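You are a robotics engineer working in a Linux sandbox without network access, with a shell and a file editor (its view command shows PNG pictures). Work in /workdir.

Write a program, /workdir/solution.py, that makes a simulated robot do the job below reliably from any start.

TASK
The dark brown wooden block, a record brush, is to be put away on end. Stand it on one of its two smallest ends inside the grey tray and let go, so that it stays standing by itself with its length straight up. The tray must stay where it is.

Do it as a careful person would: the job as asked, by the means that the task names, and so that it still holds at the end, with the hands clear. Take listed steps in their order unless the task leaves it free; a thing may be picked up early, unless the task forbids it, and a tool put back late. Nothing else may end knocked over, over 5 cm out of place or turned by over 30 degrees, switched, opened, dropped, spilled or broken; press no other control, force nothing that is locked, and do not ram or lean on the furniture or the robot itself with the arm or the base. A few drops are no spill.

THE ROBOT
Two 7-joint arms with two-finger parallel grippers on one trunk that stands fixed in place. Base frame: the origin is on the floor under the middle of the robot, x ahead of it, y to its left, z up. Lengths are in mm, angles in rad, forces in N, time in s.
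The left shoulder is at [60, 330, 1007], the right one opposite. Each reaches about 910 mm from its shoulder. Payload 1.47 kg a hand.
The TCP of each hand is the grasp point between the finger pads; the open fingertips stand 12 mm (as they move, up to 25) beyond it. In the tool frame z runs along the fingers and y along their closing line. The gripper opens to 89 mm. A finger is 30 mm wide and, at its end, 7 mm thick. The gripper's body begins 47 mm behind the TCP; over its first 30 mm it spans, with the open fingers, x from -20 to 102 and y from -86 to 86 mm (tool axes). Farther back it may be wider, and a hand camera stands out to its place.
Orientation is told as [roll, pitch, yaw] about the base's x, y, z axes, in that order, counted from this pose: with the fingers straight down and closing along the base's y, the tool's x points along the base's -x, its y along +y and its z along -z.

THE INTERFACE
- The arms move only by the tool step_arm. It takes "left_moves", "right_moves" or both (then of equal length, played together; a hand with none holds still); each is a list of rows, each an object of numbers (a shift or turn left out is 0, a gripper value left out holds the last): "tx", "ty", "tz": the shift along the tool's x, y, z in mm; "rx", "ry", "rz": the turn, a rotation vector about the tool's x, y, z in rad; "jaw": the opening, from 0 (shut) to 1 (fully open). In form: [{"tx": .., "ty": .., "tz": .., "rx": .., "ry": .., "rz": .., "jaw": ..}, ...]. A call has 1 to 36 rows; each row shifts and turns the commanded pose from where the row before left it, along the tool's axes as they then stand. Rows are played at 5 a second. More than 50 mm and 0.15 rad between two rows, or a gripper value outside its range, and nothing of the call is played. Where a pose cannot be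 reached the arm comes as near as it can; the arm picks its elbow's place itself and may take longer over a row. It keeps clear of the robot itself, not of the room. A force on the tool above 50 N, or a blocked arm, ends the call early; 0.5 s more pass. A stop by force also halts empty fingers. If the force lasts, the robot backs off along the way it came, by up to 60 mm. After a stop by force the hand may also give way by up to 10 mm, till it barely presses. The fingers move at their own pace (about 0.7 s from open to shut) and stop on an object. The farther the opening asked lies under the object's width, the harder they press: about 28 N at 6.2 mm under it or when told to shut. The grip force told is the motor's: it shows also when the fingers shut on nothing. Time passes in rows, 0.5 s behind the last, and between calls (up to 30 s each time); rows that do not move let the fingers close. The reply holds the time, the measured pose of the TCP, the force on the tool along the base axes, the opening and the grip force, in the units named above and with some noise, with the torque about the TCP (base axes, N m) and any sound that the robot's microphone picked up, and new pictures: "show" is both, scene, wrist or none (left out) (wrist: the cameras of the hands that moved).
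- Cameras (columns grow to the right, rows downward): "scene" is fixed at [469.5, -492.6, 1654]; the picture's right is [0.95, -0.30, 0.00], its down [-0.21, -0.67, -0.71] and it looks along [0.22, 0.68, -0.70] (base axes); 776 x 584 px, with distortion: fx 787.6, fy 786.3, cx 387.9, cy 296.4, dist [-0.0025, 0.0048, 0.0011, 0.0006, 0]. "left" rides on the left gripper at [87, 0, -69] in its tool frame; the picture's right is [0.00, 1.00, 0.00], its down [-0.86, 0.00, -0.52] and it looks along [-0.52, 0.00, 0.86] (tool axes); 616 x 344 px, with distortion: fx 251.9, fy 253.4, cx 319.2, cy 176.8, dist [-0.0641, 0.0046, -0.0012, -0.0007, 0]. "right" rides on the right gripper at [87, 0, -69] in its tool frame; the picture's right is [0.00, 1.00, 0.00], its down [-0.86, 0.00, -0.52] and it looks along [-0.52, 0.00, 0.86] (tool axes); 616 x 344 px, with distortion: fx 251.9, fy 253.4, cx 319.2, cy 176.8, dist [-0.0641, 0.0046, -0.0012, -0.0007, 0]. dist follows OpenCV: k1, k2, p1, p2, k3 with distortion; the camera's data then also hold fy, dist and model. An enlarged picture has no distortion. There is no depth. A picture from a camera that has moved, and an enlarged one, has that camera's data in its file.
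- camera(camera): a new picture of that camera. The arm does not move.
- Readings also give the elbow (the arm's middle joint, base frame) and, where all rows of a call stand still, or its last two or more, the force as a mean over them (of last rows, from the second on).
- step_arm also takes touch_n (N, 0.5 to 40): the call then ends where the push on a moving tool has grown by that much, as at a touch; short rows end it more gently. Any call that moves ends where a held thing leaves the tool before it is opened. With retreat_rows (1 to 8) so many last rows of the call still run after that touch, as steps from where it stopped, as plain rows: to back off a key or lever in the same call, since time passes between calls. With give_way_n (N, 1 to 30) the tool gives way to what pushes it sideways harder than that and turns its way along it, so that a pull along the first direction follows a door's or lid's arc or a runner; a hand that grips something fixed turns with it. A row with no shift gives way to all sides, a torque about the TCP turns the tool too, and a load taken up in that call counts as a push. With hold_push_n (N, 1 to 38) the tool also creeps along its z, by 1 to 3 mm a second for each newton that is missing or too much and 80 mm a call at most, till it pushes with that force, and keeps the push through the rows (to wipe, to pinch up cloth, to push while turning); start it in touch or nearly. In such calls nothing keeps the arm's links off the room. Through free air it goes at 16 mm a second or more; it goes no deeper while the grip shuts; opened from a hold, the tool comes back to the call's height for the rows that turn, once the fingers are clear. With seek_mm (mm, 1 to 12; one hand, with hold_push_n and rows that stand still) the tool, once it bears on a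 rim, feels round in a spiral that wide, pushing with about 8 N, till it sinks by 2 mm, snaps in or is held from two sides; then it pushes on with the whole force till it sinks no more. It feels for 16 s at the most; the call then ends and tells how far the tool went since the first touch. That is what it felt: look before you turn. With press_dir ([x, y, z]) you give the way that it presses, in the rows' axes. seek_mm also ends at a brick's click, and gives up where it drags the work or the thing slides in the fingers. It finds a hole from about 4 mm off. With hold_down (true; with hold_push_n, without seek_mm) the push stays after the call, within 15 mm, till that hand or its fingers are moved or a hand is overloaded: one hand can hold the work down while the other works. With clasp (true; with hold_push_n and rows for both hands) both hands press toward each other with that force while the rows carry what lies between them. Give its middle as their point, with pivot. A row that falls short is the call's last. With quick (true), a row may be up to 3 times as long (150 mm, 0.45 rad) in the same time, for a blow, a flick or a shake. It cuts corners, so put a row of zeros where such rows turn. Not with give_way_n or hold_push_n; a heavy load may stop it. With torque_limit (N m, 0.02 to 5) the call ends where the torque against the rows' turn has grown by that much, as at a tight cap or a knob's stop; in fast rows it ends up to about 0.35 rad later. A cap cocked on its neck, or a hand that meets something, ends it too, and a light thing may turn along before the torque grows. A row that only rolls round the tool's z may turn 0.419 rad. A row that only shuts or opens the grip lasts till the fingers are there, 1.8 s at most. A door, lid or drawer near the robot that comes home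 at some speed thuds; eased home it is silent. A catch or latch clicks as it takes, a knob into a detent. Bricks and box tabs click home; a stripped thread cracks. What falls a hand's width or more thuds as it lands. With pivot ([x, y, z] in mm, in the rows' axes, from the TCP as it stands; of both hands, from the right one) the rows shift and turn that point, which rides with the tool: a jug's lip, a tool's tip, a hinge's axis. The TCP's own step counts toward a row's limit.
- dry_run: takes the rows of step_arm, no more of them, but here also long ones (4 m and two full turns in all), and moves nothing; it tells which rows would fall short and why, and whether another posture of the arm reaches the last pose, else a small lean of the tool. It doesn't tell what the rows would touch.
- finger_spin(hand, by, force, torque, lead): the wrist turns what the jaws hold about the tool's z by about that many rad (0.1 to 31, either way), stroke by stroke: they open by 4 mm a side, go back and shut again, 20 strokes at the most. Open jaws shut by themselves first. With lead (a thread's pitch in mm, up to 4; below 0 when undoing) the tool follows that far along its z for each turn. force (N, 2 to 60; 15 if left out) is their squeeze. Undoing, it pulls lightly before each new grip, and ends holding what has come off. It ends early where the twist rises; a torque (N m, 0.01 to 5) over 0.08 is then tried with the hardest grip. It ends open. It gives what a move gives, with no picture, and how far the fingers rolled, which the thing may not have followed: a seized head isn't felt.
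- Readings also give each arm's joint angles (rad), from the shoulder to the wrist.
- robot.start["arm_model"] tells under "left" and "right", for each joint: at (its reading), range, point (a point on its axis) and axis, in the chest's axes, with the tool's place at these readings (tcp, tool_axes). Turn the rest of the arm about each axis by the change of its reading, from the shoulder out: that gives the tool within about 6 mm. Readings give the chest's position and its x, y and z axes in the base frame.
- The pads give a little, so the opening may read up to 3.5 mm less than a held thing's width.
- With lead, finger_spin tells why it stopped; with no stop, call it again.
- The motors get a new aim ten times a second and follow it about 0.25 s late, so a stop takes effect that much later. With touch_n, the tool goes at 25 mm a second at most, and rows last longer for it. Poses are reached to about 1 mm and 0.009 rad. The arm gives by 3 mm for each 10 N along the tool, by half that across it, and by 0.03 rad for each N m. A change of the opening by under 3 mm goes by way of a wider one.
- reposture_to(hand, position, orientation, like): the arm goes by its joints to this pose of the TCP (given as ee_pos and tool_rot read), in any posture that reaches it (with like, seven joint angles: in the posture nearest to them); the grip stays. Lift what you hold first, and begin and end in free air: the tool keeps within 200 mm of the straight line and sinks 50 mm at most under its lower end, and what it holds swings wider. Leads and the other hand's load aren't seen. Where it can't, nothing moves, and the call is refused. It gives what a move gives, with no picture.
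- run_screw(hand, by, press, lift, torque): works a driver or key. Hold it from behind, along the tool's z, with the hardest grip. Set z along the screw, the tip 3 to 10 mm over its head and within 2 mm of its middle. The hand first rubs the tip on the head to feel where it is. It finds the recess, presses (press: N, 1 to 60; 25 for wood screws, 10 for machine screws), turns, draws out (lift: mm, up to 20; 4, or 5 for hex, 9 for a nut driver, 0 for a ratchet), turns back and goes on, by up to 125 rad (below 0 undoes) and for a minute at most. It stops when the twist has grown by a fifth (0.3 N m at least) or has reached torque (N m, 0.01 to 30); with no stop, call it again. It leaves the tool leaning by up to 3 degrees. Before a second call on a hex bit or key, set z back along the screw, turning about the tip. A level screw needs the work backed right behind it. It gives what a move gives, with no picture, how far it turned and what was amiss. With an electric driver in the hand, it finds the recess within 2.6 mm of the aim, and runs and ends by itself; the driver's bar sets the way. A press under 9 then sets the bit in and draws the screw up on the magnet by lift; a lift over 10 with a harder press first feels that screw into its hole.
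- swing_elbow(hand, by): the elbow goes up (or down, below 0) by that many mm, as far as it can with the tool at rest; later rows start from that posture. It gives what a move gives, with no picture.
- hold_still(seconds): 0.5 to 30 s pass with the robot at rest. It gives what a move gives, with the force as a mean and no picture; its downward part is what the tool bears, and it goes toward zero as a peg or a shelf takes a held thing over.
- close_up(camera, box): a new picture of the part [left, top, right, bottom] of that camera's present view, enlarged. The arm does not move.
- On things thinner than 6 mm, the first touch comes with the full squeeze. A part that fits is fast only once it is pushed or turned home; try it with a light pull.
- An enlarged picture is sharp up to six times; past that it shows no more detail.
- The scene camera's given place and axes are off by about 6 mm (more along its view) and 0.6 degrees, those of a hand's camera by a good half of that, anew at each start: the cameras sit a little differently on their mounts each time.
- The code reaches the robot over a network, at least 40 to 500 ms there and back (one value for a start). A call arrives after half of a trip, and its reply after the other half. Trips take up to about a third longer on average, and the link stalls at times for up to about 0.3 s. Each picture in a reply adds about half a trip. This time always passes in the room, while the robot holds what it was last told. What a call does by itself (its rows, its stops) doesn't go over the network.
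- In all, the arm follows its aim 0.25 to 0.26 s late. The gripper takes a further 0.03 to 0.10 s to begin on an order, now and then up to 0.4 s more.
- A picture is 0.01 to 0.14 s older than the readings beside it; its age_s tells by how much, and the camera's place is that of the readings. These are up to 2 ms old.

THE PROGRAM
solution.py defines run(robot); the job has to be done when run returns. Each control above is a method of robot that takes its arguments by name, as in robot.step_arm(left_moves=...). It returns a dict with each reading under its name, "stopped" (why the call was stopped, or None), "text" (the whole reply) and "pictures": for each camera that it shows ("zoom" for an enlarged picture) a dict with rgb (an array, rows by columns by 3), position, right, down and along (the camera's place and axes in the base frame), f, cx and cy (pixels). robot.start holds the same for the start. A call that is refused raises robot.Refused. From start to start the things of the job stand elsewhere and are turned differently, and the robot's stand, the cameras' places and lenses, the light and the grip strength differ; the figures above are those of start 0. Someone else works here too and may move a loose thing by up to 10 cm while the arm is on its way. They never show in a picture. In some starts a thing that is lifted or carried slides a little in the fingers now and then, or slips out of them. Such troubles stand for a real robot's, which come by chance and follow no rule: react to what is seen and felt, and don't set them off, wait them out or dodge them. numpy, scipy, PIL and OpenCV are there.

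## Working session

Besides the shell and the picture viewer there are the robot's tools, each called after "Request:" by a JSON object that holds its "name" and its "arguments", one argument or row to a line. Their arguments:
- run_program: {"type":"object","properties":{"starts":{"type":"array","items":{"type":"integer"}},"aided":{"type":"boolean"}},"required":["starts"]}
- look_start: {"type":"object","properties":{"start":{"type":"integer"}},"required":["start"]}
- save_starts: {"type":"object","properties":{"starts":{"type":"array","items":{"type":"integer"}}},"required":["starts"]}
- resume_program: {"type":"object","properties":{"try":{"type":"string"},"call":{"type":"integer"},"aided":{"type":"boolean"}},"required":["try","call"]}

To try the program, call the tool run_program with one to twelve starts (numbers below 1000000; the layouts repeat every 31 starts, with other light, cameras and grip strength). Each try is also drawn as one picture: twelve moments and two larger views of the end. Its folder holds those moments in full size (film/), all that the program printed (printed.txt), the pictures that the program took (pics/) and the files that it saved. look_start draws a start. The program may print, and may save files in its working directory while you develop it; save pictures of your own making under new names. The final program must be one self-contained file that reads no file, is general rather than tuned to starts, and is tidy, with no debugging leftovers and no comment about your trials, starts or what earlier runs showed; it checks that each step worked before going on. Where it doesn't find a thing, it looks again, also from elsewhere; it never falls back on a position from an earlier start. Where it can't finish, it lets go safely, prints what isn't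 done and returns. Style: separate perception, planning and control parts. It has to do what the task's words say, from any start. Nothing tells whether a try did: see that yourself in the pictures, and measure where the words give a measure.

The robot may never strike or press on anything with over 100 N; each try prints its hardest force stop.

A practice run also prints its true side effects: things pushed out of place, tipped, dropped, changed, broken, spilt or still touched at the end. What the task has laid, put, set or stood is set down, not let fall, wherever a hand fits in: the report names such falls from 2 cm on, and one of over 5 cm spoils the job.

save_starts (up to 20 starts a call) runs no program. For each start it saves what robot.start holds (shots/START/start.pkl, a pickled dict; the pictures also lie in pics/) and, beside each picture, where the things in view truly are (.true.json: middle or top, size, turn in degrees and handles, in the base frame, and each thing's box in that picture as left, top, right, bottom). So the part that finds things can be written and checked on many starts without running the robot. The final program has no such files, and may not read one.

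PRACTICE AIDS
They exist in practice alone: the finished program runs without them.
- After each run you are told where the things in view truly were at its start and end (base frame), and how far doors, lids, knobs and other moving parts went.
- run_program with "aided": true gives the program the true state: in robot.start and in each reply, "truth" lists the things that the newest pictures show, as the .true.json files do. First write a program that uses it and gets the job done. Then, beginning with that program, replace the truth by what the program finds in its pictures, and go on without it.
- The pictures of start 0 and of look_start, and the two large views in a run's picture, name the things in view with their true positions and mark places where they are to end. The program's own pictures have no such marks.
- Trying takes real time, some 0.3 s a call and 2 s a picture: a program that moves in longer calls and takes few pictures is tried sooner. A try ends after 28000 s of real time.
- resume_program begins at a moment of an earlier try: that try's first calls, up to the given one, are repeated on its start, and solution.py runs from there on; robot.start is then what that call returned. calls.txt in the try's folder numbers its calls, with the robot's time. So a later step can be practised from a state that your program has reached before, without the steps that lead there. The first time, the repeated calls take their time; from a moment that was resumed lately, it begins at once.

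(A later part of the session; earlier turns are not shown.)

View /workdir/runs/026_start106/film.png

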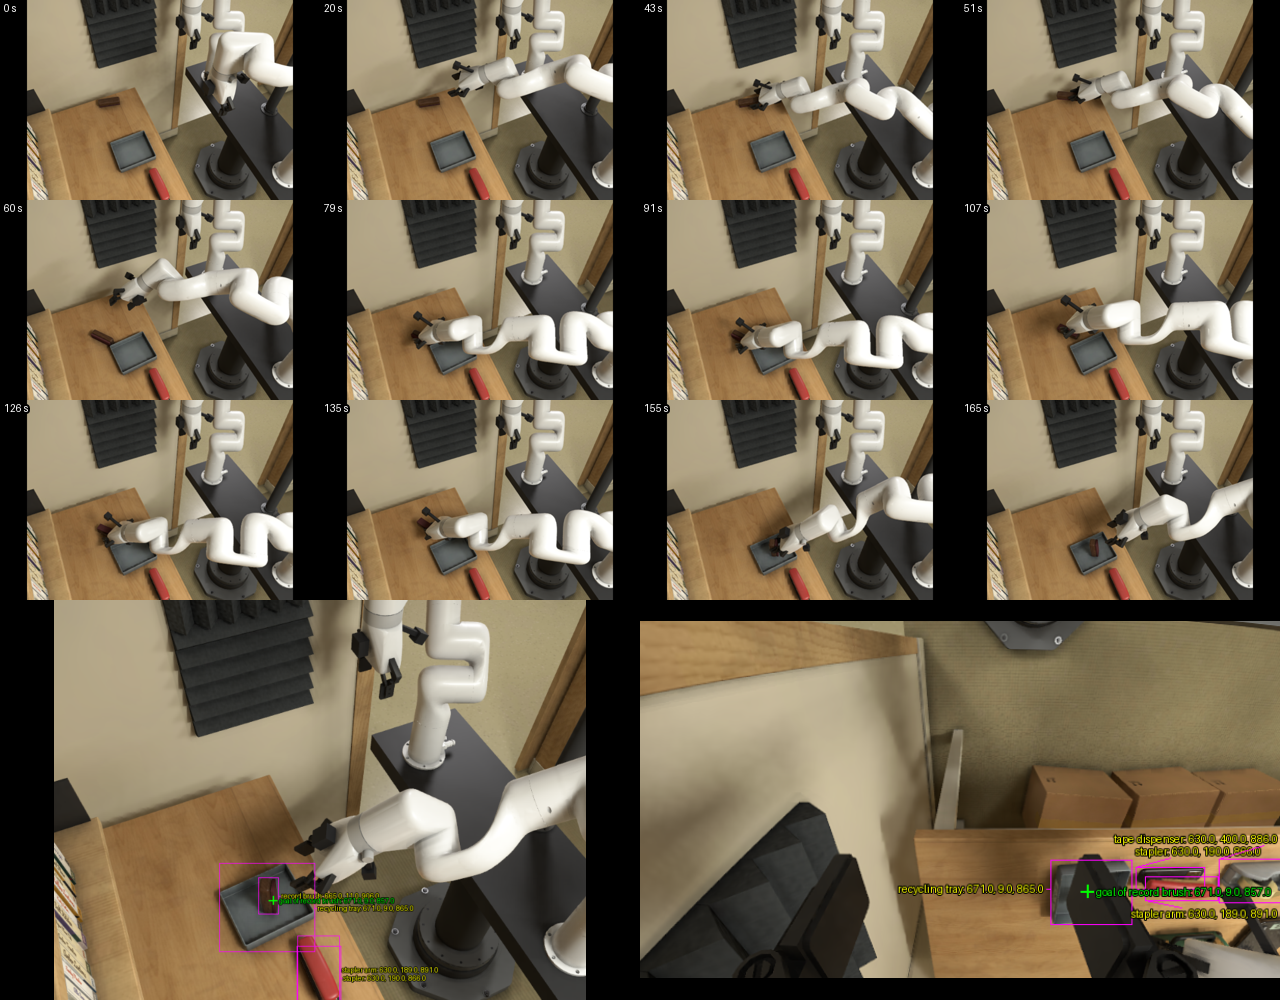

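```bash
cd /workdir && cat dev/build.sh && dev/build.sh && wc solution.py && awk 'length>100' solution.py | wc -l && python -c "import ast;ast.parse(open('solution.py').read())" && grep -n -i -E "open\(|pickle|truth|debug|trace|start [0-9]|layout|trial" solution.py
```

```text
#!/bin/bash
cd /workdir; cat src/[0-9]_*.py > solution.py
if [ "$1" = debug ]; then cat dev/debug_tail.py >> solution.py; fi
 1797 10318 88902 solution.py
0
```

```bash
cd /workdir && cat src/1_head.py src/2_perception.py
```

```text
"""Stand the record brush on end inside the grey tray.

The tray and the brush are found by fitting their outlines to the pictures. The brush is gripped
near one end with the fingers slanted along it, so that a half roll of the wrist turns it upright,
and is lowered till the tray's floor bears it. A brush that the arm cannot meet squarely is pinched
askew, which swings it into line. If the hold is poor, the brush is laid in a better place and
gripped anew; if no pinch is possible at all, it is first drawn nearer under the fingertips. Each
step is checked by sight or touch, and after a setback the job goes on from a fresh look.

Parts: geometry, robot model, perception, planning, control. Units are mm, rad and N. A pose is a
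4 x 4 matrix in the base frame; most functions also take stacks of poses. A hold is the pose of
the brush in the tool frame.
"""
from dataclasses import dataclass
from itertools import product

import cv2
import numpy as np
from scipy import ndimage
from scipy.spatial.transform import Rotation

BRUSH_HALF = np.array([52.0, 17.0, 16.0])
TRAY_HALF = np.array([80.0, 70.0, 15.0])
TRAY_WALL = 3.0
TRAY_FLOOR = 4.0
JAW_SPAN = 89.0
HANDS = ("left", "right")
UP = np.array([0.0, 0.0, 1.0])


# =============================================================================================
# Geometry
# =============================================================================================

CORNERS = np.array(list(product((-1.0, 1.0), repeat=3)))


def unit(vectors):
    return vectors / np.maximum(np.linalg.norm(vectors, axis=-1, keepdims=True), 1e-9)


def turn(rotvec):
    """Rotation matrices of rotation vectors."""
    rotvec = np.array(rotvec, float)
    return Rotation.from_rotvec(rotvec.reshape(-1, 3)).as_matrix().reshape(rotvec.shape + (3,))


def headed(heading):
    """Rotation matrices of turns about the vertical."""
    return turn(np.multiply.outer(heading, UP))


def rotvec_of(rotation):
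    return Rotation.from_matrix(rotation.reshape(-1, 3, 3)).as_rotvec().reshape(rotation.shape[:-1])


def pose(rotation, position):
    """Poses made of rotation matrices and positions."""
    position = np.asarray(position, float)
    result = np.zeros(np.broadcast_shapes(rotation.shape[:-2], position.shape[:-1]) + (4, 4))
    result[..., :3, :3], result[..., :3, 3], result[..., 3, 3] = rotation, position, 1.0
    return result


def shifted(poses, offset):
    return pose(poses[..., :3, :3], poses[..., :3, 3] + offset)


def to_world(poses, points):
    return points @ np.swapaxes(poses[..., :3, :3], -1, -2) + poses[..., None, :3, 3]


def to_local(frame, points):
    return (points - frame[:3, 3]) @ frame[:3, :3]


def gap_between(a, b):
    """Distance and angle between poses."""
    angle = rotvec_of(np.swapaxes(a[..., :3, :3], -1, -2) @ b[..., :3, :3])
    return np.linalg.norm(a[..., :3, 3] - b[..., :3, 3], axis=-1), np.linalg.norm(angle, axis=-1)


def blend(a, b, shares):
    """Poses at the given shares of the straight way from a to b."""
    shares = np.asarray(shares, float)[:, None]
    rotation = a[:3, :3] @ turn(shares * rotvec_of(a[:3, :3].T @ b[:3, :3]))
    return pose(rotation, a[:3, 3] + shares * (b[:3, 3] - a[:3, 3]))


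def subdivide(poses, step, angle):
    """The poses after the first, with more put in between so that no step is too long."""
    parts = []
    for a, b in zip(poses[:-1], poses[1:]):
        distance, swing = gap_between(a, b)
        count = int(max(1, np.ceil(distance / step), np.ceil(swing / angle)))
        parts.append(blend(a, b, np.arange(1, count + 1) / count))
    return np.concatenate(parts)


def box_distance(points, half):
    """Signed distance of points from a box (or rectangle) about the origin."""
    beyond = np.abs(points) - half
    return np.linalg.norm(np.maximum(beyond, 0), axis=-1) + np.minimum(beyond.max(axis=-1), 0)


def box_points(half, spacing, faces=False):
    """Points along the edges of a box about the origin, or all over its faces."""
    axes = [np.linspace(-1, 1, int(np.ceil(2 * h / spacing)) + 1) for h in half]
    grid = np.array(list(product(*axes)))
    return half * grid[(np.abs(grid) == 1).sum(axis=1) >= (1 if faces else 2)]


def rounded_box(half, radii):
    """Vertices of a box whose edges are rounded, by one radius or by one for each axis."""
    bulges = unit(np.array(list(product((0.0, 1.0), repeat=3)))[1:])
    return (CORNERS[:, None] * (half + np.multiply(radii, bulges - 1))).reshape(-1, 3)


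def ramp(values, zero_at, one_at):
    """A straight rise from 0 to 1 between two values, level beyond them."""
    return np.clip((values - zero_at) / (one_at - zero_at), 0.0, 1.0)


# =============================================================================================
# Robot model
# =============================================================================================

TOOL_AT_ZERO = np.diag([-1.0, 1.0, -1.0])
FINGER_HALF_WIDTH = 15.0


def tool_pose(reading, hand):
    rotation = Rotation.from_euler("xyz", reading[f"{hand}_tool_rot"]).as_matrix()
    return pose(rotation @ TOOL_AT_ZERO, reading[f"{hand}_ee_pos"])


def fingertip_reach(opening):
    """How far the fingertips stand beyond the TCP; they swing forward as they close."""
    return np.sqrt(55.0 ** 2 - (opening / 2 - 9.0) ** 2) - 30.0


def hand_boxes(opening):
    """The hand as boxes (middle, half size) in the tool frame; the first two are the pads."""
    inner, tip = opening / 2, fingertip_reach(opening)
    finger = [(FINGER_HALF_WIDTH, inner + 0.3, inner + 7.6, tip - 37, tip - 0.6),
              (10, inner + 7, inner + 14, tip - 37, tip - 16),
              (16, inner + 1, inner + 21, tip - 52, tip - 37),
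              (16, inner + 1, inner + 33, tip - 70, tip - 52),
              (10, 30, 56 + opening / 3, tip - 102, tip - 66)]
    spans = [(-x, x, *sorted((side * y0, side * y1)), z0, z1)
             for x, y0, y1, z0, z1 in finger for side in (-1, 1)]
    spans += [(-22, 22, -53, 53, -80, -47), (-32, 32, -53, 53, -115, -80),   # body
              (-39, 39, -53, 53, -175, -115), (-58, -30, -16, 16, -132, -72),
              (74, 102, -15, 15, -80, -60), (80, 113, -15, 15, -100, -76),   # camera
              (32, 80, -6, 6, -122, -86)]
    spans = np.array(spans, float).reshape(-1, 3, 2)
    return list(zip(spans.mean(axis=2), (spans[..., 1] - spans[..., 0]) / 2))


def hand_points(opening):
    """Points on the hand in the tool frame, densest on the fingers."""
    return np.concatenate([middle + box_points(half, 8.0 if i < 6 else 18.0, faces=i < 2)
                           for i, (middle, half) in enumerate(hand_boxes(opening))])


class ArmModel:
    """Kinematics and rough shape of one arm, for stacks of postures."""

    WRIST_SPHERES = 7

    def __init__(self, start, hand):
        model = start["arm_model"][hand]
        chest = pose(np.array(start["chest axes"]).T, start["chest position"])
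        self.zero = np.array(model["at"])
        self.low, self.high = np.array(model["range"]).T
        self.points = to_world(chest, np.array(model["point"]))
        self.axes = unit(np.array(model["axis"]) @ chest[:3, :3].T)
        self.tool = chest @ pose(np.array(model["tool_axes"]).T, model["tcp"])
        self.shoulder, elbow, wrist = self.points[[1, 3, 4]]
        self.side = np.sign(self.shoulder[1])
        self.length = np.linalg.norm(elbow - self.shoulder) + np.linalg.norm(wrist - elbow)
        offset = to_local(self.tool, wrist)
        self.wrist_back, self.wrist_aside = -offset[2], np.hypot(offset[0], offset[1])

    def forward(self, joints):
        """Tool poses, and the points and axes of the joints."""
        moved, points, axes = pose(np.eye(3), np.zeros((len(joints), 3))), [], []
        for point, axis, angle in zip(self.points, self.axes, (joints - self.zero).T):
            points.append(to_world(moved, point[None])[:, 0])
            axes.append(moved[:, :3, :3] @ axis)
            rotation = turn(angle[:, None] * axis)
            moved = moved @ pose(rotation, point - rotation @ point)
        return moved @ self.tool, np.stack(points, axis=1), np.stack(axes, axis=1)

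    def solve(self, targets, joints, rounds=60):
        """Postures near the given ones for the target poses, and by how much each misses."""
        joints = np.array(np.broadcast_to(joints, (len(targets), 7)))
        for _ in range(rounds):
            tool, points, axes = self.forward(joints)
            twist = rotvec_of(targets[:, :3, :3] @ np.swapaxes(tool[:, :3, :3], 1, 2))
            error = np.concatenate([targets[:, :3, 3] - tool[:, :3, 3], 200 * twist], axis=1)
            miss = np.linalg.norm(error, axis=1)
            if miss.max() < 0.3:
                break
            sweep = np.concatenate([np.cross(axes, tool[:, None, :3, 3] - points), 200 * axes], 2)
            damped = np.swapaxes(sweep, 1, 2) @ sweep + 30 * np.eye(6)
            step = (sweep @ np.linalg.solve(damped, error[..., None]))[..., 0]
            step /= np.maximum(1, np.abs(step).max(axis=1, keepdims=True) / 0.2)
            joints = np.clip(joints + step, self.low + 0.04, self.high - 0.04)
        return joints, miss

    def follow(self, paths, joints):
        """Postures along each of a stack of paths, and the worst miss of each."""
        postures, worst = [], np.zeros(len(paths))
        for targets in np.swapaxes(paths, 0, 1):
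            joints, miss = self.solve(targets, joints, rounds=12)
            postures.append(joints)
            worst = np.maximum(worst, miss)
        return np.stack(postures, axis=1), worst

    def elbow_up(self, targets):
        """Postures with the elbow high, to begin the search for the target poses from."""
        towards = targets[:, :3, 3] - self.shoulder
        joints = np.tile([0.0, 0.8, 0.0, 1.3, 0.0, 0.4, 0.0], (len(targets), 1))
        joints[:, 0] = np.arctan2(towards[:, 1], towards[:, 0]) * self.axes[0, 2]
        tool, _, axes = self.forward(joints)
        have, want = tool[:, :3, 0], targets[:, :3, 0]
        joints[:, 6] = np.arctan2((np.cross(have, want) * axes[:, 6]).sum(1), (have * want).sum(1))
        return np.clip(joints, self.low + 0.1, self.high - 0.1)

    def slack(self, targets):
        """By how much the arm falls short of its full stretch at the target poses."""
        towards = targets[..., :3, 3] - self.shoulder
        along = (towards * targets[..., :3, 2]).sum(axis=-1)
        across = np.sqrt(np.maximum((towards ** 2).sum(axis=-1) - along ** 2, 0))
        return self.length - np.hypot(along - self.wrist_back, across - self.wrist_aside)

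    def spheres(self, joints):
        """Middles and radii of spheres that cover the links; those of the wrist come last."""
        tool, points, axes = self.forward(joints)
        shoulder, elbow, wrist = points[:, 1], points[:, 3], points[:, 4]
        upper = points[:, 2] - shoulder
        hinge, pivot = self.side * axes[:, 3], self.side * axes[:, 5]
        fore = axes[:, 4] * np.sign((axes[:, 4] * (wrist - elbow)).sum(axis=1, keepdims=True))
        flange, fingers = points[:, 6], tool[:, :3, 2]
        cover = [(shoulder + upper * share, 54) for share in (0.2, 0.45, 0.7)]
        cover += [(elbow + hinge * side, 48) for side in (-5, 45, 95)]
        cover += [((elbow + wrist - fore * 265) / 2 + hinge * 105, 40)]
        cover += [(wrist - fore * 265 + hinge * side, 48) for side in (45, 85)]
        cover += [(wrist - fore * back, 48) for back in (275, 235, 195, 160)]
        cover += [(wrist - fore * 115 + pivot * 30, 42), (wrist - fore * 60 + pivot * 55, 40)]
        cover += [(wrist + pivot * side, 43) for side in (-5, 30, 62)]
        cover += [(flange - fingers * back, 41) for back in (20, 65, 110)]
        cover += [((wrist + flange - fingers * 50) / 2, 42)]
        return np.stack([middle for middle, _ in cover], axis=1), np.array([r for _, r in cover])


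# =============================================================================================
# Perception
# =============================================================================================

BRUSH_SHAPE = rounded_box(BRUSH_HALF - 0.3, 6.0)
TRAY_SHAPE = rounded_box(TRAY_HALF, (6.0, 6.0, 1.5))
BRUSH_POINTS = box_points(BRUSH_HALF, 6.0)

# The brush lying and standing: its attitude, the height of its middle, and how many yaws to try.
RESTING = ((np.eye(3), BRUSH_HALF[2], 1), (turn([0.0, np.pi / 2, 0.0]), BRUSH_HALF[0], 3))

# The freedoms of a fit, as rows of shifts and turns in the base frame.
SLIDE = np.eye(6)[[0, 1, 5]]
SLIDE_AND_RISE = np.eye(6)[[0, 1, 2, 5]]
FREE = np.eye(6)


def tray_walls(tray):
    """The tray's walls as boxes (pose, half size)."""
    walls = []
    for axis, side in product((0, 1), (-1, 1)):
        middle, half = np.zeros(3), TRAY_HALF.copy()
        middle[axis], half[axis] = side * (TRAY_HALF[axis] - TRAY_WALL / 2), TRAY_WALL / 2
        walls.append((shifted(tray, tray[:3, :3] @ middle), half))
    return walls


def tray_gap(tray, points):
    """Signed distance of points from the tray's walls."""
    local = to_local(tray, points)
    aside = np.abs(box_distance(local[..., :2], TRAY_HALF[:2] - TRAY_WALL / 2)) - TRAY_WALL / 2
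    above = local[..., 2] - TRAY_HALF[2]
    outside = np.hypot(np.maximum(aside, 0), np.maximum(above, 0))
    return outside + np.minimum(np.maximum(aside, above), 0)


def in_tray(tray, points, margin=0.0):
    """Which points lie within the tray's outline, seen from above."""
    return box_distance(to_local(tray, points)[..., :2], TRAY_HALF[:2]) < -margin


def ground(tray, points):
    """The height of what bears things under the points: the tray's floor or the desk."""
    return tray[2, 3] - TRAY_HALF[2] + TRAY_FLOOR * in_tray(tray, points)


def log_colours(rgb):
    """For each pixel its red and its blue against its green, and its lightness, as logarithms."""
    logs = np.log(cv2.GaussianBlur(rgb, (0, 0), 0.7) + 4)
    return np.dstack([logs[..., 0] - logs[..., 1], logs[..., 2] - logs[..., 1], logs.mean(2)])


def unshaded(colours):
    """The median of the lighter half of some colours."""
    return np.median(colours[colours[:, 2] >= np.median(colours[:, 2])], axis=0)


def wood_colour(colours, expected):
    """The desk's colour in a picture: one close to the expected, if given, or that of any wood."""
    if expected is None:
        expected, leeway = np.array([0.32, -0.46, 4.4]), (0.13, 0.18, 0.3)
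    else:
        leeway = (0.08, 0.11, 0.08)
    red, blue, _ = np.moveaxis(colours - expected, 2, 0)
    woody = (np.abs(np.dstack([red, blue, 1.35 * red + blue])) < leeway).all(axis=2)
    return unshaded(colours[woody]) if woody.mean() > 0.04 else expected


def colour_maps(colours):
    """How much each pixel looks like desk, brush, tray or finger.

    The colours are taken relative to the desk's, which cancels the camera's cast and exposure.
    """
    red, blue, light = np.moveaxis(colours, 2, 0)
    ruddy, grey = 1.35 * red + blue, blue - red - 0.35 * light
    brown = ramp(ruddy + 0.5 * light, 0.35, 0.25) * ramp(light, -0.1, -0.35)
    burgundy = ramp(ruddy, 1.08, 0.96) * ramp(light, -0.45, -0.62)
    brush = (np.maximum(brown, burgundy) * ramp(ruddy - 0.055 * light, 0.06, 0.13)
             * ramp(red, -0.17, -0.1))
    maps = {
        "desk": ramp(np.abs(ruddy + 0.04), 0.16, 0.1) * ramp(grey, 0.32, 0.24)
        * ramp(light, -1.5, -1.2),
        "brush": brush,
        "tray": ramp(grey, 0.28, 0.52) * ramp(np.abs(ruddy), 0.24, 0.14) * ramp(light, 0.7, 0.5)
        * (1 - brush),
        "finger": ramp(light, -0.2, -0.9),
    }
    return {name: value.astype(np.float32) for name, value in maps.items()}


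class View:
    """One picture: its camera, its colour maps, and the parts of the robot that may hide things."""

    def __init__(self, camera, picture, boxes, spheres):
        self.camera, self.boxes, self.spheres = camera, boxes, spheres
        self.rgb = picture["rgb"].astype(np.float32)
        self.colours = log_colours(self.rgb)
        self.maps = None
        self.axes = np.array([picture["right"], picture["down"], picture["along"]], float)
        self.nominal = np.array(picture["position"], float)
        self.position = self.nominal
        self.focal = np.array([picture["f"], picture.get("fy", picture["f"])])
        self.centre = np.array([picture["cx"], picture["cy"]])
        self.dist = np.array(picture.get("dist", np.zeros(5)), float)

    def classify(self, expected_wood):
        """Make the colour maps, given the desk's colour in this camera if that is known."""
        self.maps = colour_maps(self.colours - wood_colour(self.colours, expected_wood))

    def correct(self, offset):
        """Move the camera from its given place by an offset along its own axes."""
        self.position = self.nominal + offset @ self.axes

    def plane(self, points):
        """Points on the undistorted image plane at unit distance."""
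        local = (points - self.position) @ self.axes.T
        return local[..., :2] / np.maximum(local[..., 2:], 1.0)

    def project(self, points):
        x, y = np.moveaxis(np.clip(self.plane(points), -1.8, 1.8), -1, 0)
        k1, k2, p1, p2, k3 = self.dist
        r2 = x * x + y * y
        gain = 1 + r2 * (k1 + r2 * (k2 + r2 * k3))
        bent = [x * gain + 2 * p1 * x * y + p2 * (r2 + 2 * x * x),
                y * gain + 2 * p2 * x * y + p1 * (r2 + 2 * y * y)]
        return np.stack(bent, axis=-1) * self.focal + self.centre

    def rays(self, pixels):
        flat = ((pixels - self.centre) / self.focal).reshape(-1, 1, 2)
        flat = cv2.undistortPoints(flat, np.eye(3), self.dist)[:, 0]
        return unit(np.c_[flat, np.ones(len(flat))] @ self.axes)

    def onto_level(self, pixels, height):
        """Where the rays of pixels meet a level plane."""
        rays = self.rays(pixels)
        return self.position + rays * (height - self.position[2]) / np.minimum(rays[:, 2:], -0.05)

    def mm_per_pixel(self, point):
        return max((point - self.position) @ self.axes[2], 30.0) / self.focal[0]

    def frames(self, points):
        """Which points fall within the picture."""
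        pixels = self.project(points)
        within = (pixels > 3) & (pixels < np.array(self.rgb.shape[1::-1]) - 4)
        return within.all(axis=-1) & ((points - self.position) @ self.axes[2] > 30)

    def sees(self, points, boxes=()):
        """Which points are in the picture and not behind the robot or the given boxes."""
        seen, sight = self.frames(points), points - self.position
        for frame, half in (*self.boxes, *boxes):
            origin, way = to_local(frame, self.position), sight @ frame[:3, :3] + 1e-9
            ends = np.stack([(-half - origin) / way, (half - origin) / way])
            enter, leave = ends.min(axis=0).max(axis=1), ends.max(axis=0).min(axis=1)
            seen &= ~((enter < leave) & (enter > 0) & (enter < 1))
        middles, radii = self.spheres
        share = np.clip(sight @ (middles - self.position).T / (sight ** 2).sum(1)[:, None], 0, 1)
        passing = self.position + share[..., None] * sight[:, None] - middles
        return seen & (np.linalg.norm(passing, axis=2) > radii).all(axis=1)

    def silhouettes(self, boxes):
        """A mask of the pixels that the boxes (pose, half size) cover."""
        mask = np.zeros(self.rgb.shape[:2], np.uint8)
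        for frame, half in boxes:
            corners = to_world(frame, CORNERS * half)
            if ((corners - self.position) @ self.axes[2]).min() > 5:
                cv2.fillConvexPoly(mask, cv2.convexHull(self.project(corners).astype(np.int32)), 1)
        return mask

    def blobs(self, name):
        """Pixel lists of the largest patches of one colour class, the robot's hands left out."""
        mask = (self.maps[name] > 0.5) & (self.silhouettes(self.boxes) == 0)
        mask = cv2.morphologyEx(mask.astype(np.uint8), cv2.MORPH_OPEN, np.ones((3, 3), np.uint8))
        count, labels, stats, _ = cv2.connectedComponentsWithStats(mask)
        largest = sorted(range(1, count), key=lambda i: -stats[i, cv2.CC_STAT_AREA])[:8]
        return [np.argwhere(labels == i)[:, ::-1].astype(float) for i in largest
                if stats[i, cv2.CC_STAT_AREA] >= 60]


def sample(image, pixels):
    """The values of an image at rows of pixel positions."""
    pixels = pixels.reshape(len(pixels), -1, 2).astype(np.float32)
    return cv2.remap(image, pixels, None, cv2.INTER_LINEAR, borderMode=cv2.BORDER_REPLICATE)


def outline(view, shape, frame, count=90):
    """Points of a convex shape on its outline in a view, and the outward normals in the picture."""
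    flat = view.plane(to_world(frame, shape)).astype(np.float32)
    ring = cv2.convexHull(flat, returnPoints=False).ravel()
    ring = np.r_[ring, ring[0]]
    run = np.r_[0, np.cumsum(np.linalg.norm(np.diff(flat[ring], axis=0), axis=1))]
    stations = (np.arange(count) + 0.5) / count * run[-1]
    edge = np.clip(np.searchsorted(run, stations) - 1, 0, len(ring) - 2)
    a, b = shape[ring[edge]], shape[ring[edge + 1]]
    points = a + (b - a) * ((stations - run[edge]) / np.maximum(np.diff(run)[edge], 1e-9))[:, None]
    tangent = view.project(to_world(frame, points + 0.01 * (b - a)))
    tangent = unit(tangent - view.project(to_world(frame, points)))
    return points, np.c_[tangent[:, 1], -tangent[:, 0]]


def share_shown(view, shape, frame, boxes=()):
    """The share of a shape's outline that a view shows."""
    return view.sees(to_world(frame, outline(view, shape, frame)[0]), boxes).mean()


def find_edges(view, name, pixels, normals, span):
    """How far along each normal a colour class ends, in pixels, and whether it clearly does."""
    width = 4
    reach = int(np.ceil(span)) + width
    offsets = np.arange(-reach, reach + 1.0)
    values = sample(view.maps[name], pixels[:, None] + offsets[:, None] * normals[:, None])
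    means = np.lib.stride_tricks.sliding_window_view(values, width, axis=1).mean(axis=2)
    drop = means[:, :-width - 1] - means[:, width + 1:]
    offsets = offsets[width:-width]
    best = (drop - 0.25 * (offsets / max(span, 1.0)) ** 2).argmax(axis=1)
    rough, clear = offsets[best], drop[np.arange(len(best)), best] > 0.4
    near = rough[:, None] + np.arange(-3, 3.01, 0.5)
    colours = sample(view.rgb, pixels[:, None] + near[..., None] * normals[:, None])
    contrast = unit(colours[:, -3:].mean(axis=1) - colours[:, :3].mean(axis=1))
    slope = np.maximum((np.diff(colours, axis=1) * contrast[:, None]).sum(axis=2), 1e-6)
    slope = np.maximum(slope - 0.4 * slope.max(axis=1, keepdims=True), 0)
    return (slope * (near[:, 1:] - 0.25)).sum(axis=1) / slope.sum(axis=1), clear


def moved_by(frame, motion):
    """A pose after a shift and a turn about its middle; the turn is given as mm at 50 mm."""
    return pose(turn(motion[3:] / 50.0) @ frame[:3, :3], frame[:3, 3] + motion[:3])


def robust_step(slopes, errors, weights, scale):
    """The least-squares step that heeds errors far beyond the scale less and less."""
    step = np.zeros(slopes.shape[1])
    for _ in range(4):
        heeded = slopes.T * weights / (1 + ((errors - slopes @ step) / scale) ** 2)
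        damping = 0.003 * weights.sum() * np.eye(len(step))
        step = np.linalg.solve(heeded @ slopes + damping, heeded @ errors)
    return step


def edge_errors(view, name, points, normals, frame, freedoms, span):
    """Errors in mm between outline points and the picture's edges, and how motions change them."""
    scale = view.mm_per_pixel(frame[:3, 3])
    pixels = view.project(to_world(frame, points))
    offsets, clear = find_edges(view, name, pixels, normals, max(span / scale, 2.0))
    slopes = [((view.project(to_world(moved_by(frame, motion), points)) - pixels) * normals).sum(1)
              for motion in freedoms]
    return scale * np.array(slopes).T[clear], scale * offsets[clear]


def fit_shape(views, name, shape, frame, freedoms, boxes=(), spans=(24, 16, 10, 6, 4, 3, 3)):
    """Move a shape, in the given freedoms, till its outline lies on the edges in the views."""
    for span in spans:
        slopes, errors, weights = [], [], []
        for view in views:
            points, normals = outline(view, shape, frame)
            seen = view.sees(to_world(frame, points), boxes)
            if seen.sum() >= 8:
                slope, error = edge_errors(view, name, points[seen], normals[seen], frame,
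                                           freedoms, span)
                distance = np.linalg.norm(frame[:3, 3] - view.position)
                slopes.append(slope)
                errors.append(error)
                weights.append(np.full(len(error), (200.0 / (distance + 50.0)) ** 2))
        if sum(map(len, errors)) < 8:
            break
        step = robust_step(*map(np.concatenate, (slopes, errors, weights)), span / 3)
        frame = moved_by(frame, step @ freedoms)
    return frame


def agreement(views, name, shape, frame, boxes=(), tolerance=2.0):
    """How well the views bear out a shape at a pose, from 0 to 1."""
    borne, shown = 0.0, 0.0
    for view in views:
        points, normals = outline(view, shape, frame)
        seen = view.sees(to_world(frame, points), boxes)
        inner = to_world(frame, np.concatenate([points * 0.75, points * 0.4]))
        scale = view.mm_per_pixel(frame[:3, 3])
        nearer = inner + unit(view.position - inner) * BRUSH_HALF[1]
        inner = inner[view.sees(nearer, boxes)]
        if seen.sum() < 8 or not len(inner):
            continue
        allowed = max(tolerance + 0.003 * np.linalg.norm(frame[:3, 3] - view.position), scale)
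        pixels = view.project(to_world(frame, points[seen]))
        offsets, clear = find_edges(view, name, pixels, normals[seen], 2 * allowed / scale)
        filled = sample(view.maps[name], view.project(inner)).mean()
        borne += filled * (clear * ramp(np.abs(offsets) * scale, 1.5 * allowed, allowed / 2)).sum()
        shown += seen.sum()
    return borne / (shown + 10.0)


def finger_offset(views_and_hands):
    """How far a hand camera sits from its given place, judged by where it shows the fingertips."""
    offset = np.zeros(3)
    for span in (6, 4, 3, 2, 2):
        slopes, errors = [], []
        for view, tool, opening in views_and_hands:
            view.correct(offset)
            for middle, half in hand_boxes(opening)[:2]:
                frame = tool @ pose(np.eye(3), middle)
                points, normals = outline(view, rounded_box(half, 1.5), frame)
                at_tip = points[:, 2] > half[2] - 16
                inward = points[:, 1] * np.sign(middle[1]) < 0
                bare = at_tip | (inward & (points[:, 2] > 4 - half[2]))
                slope, error = edge_errors(view, "finger", points[bare], normals[bare], frame,
                                           np.c_[-view.axes, np.zeros((3, 3))], span)
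                slopes.append(slope)
                errors.append(error)
        slopes, errors = np.concatenate(slopes), np.concatenate(errors)
        if len(errors) < 30:
            return np.zeros(3)
        offset = offset + robust_step(slopes, errors, np.ones(len(errors)), span / 3)
    return offset


def level_guess(view, pixels, height):
    """The middle and the yaw of a patch, taken to lie level at a height."""
    points = view.onto_level(pixels[::max(1, len(pixels) // 600)], height)
    (x, y), (length, width), degrees = cv2.minAreaRect(points[:, :2].astype(np.float32))
    return np.array([x, y, height]), np.radians(degrees + 90 * (length < width))


def tray_guesses(view):
    """Poses in which a tray would show as the grey patches in a view, judged by their size."""
    length, width, height = 2 * TRAY_HALF
    for pixels in view.blobs("tray"):
        ray = view.rays(pixels.mean(axis=0))[0]
        solid_angle = len(pixels) / view.focal.prod() * (ray @ view.axes[2]) ** 3
        facing = length * width * abs(ray[2]) + 1.2 * length * height * np.hypot(*ray[:2])
        middle = view.position + ray * np.sqrt(facing / solid_angle)
        if ray[2] < -0.2 and 500 < middle[2] < 1100 and np.hypot(*middle[:2]) < 1100:
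            middle, yaw = level_guess(view, pixels, middle[2])
            yield from pose(headed(yaw + np.array([0, np.pi / 2])), middle)


def find_tray(views):
    """The tray's pose that the views bear out best, or None."""

    def support(view, tray):
        tray = fit_shape([view], "tray", TRAY_SHAPE, tray, SLIDE)
        return max(0.0, agreement([view], "tray", TRAY_SHAPE, tray) - 0.5)

    best, best_score = None, 0.3
    for view in views:
        for guess in tray_guesses(view):
            tray = fit_shape([view], "tray", TRAY_SHAPE, guess, SLIDE_AND_RISE)
            score = sum(support(other, tray) for other in views) if support(view, tray) else 0.0
            if score > best_score:
                best, best_score = tray, score
    return best


def find_shifted_tray(views, tray, boxes):
    """The tray's pose after it has been pushed some way from the given one, or None."""
    fits = [fit_shape(views, "tray", TRAY_SHAPE, shifted(tray, [x, y, 0.0]), SLIDE, boxes)
            for x, y in product(np.linspace(-80, 80, 5), repeat=2)]
    scores = [agreement(views, "tray", TRAY_SHAPE, fit, boxes, tolerance=3.0) for fit in fits]
    return fits[np.argmax(scores)] if max(scores) > 0.45 else None
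```

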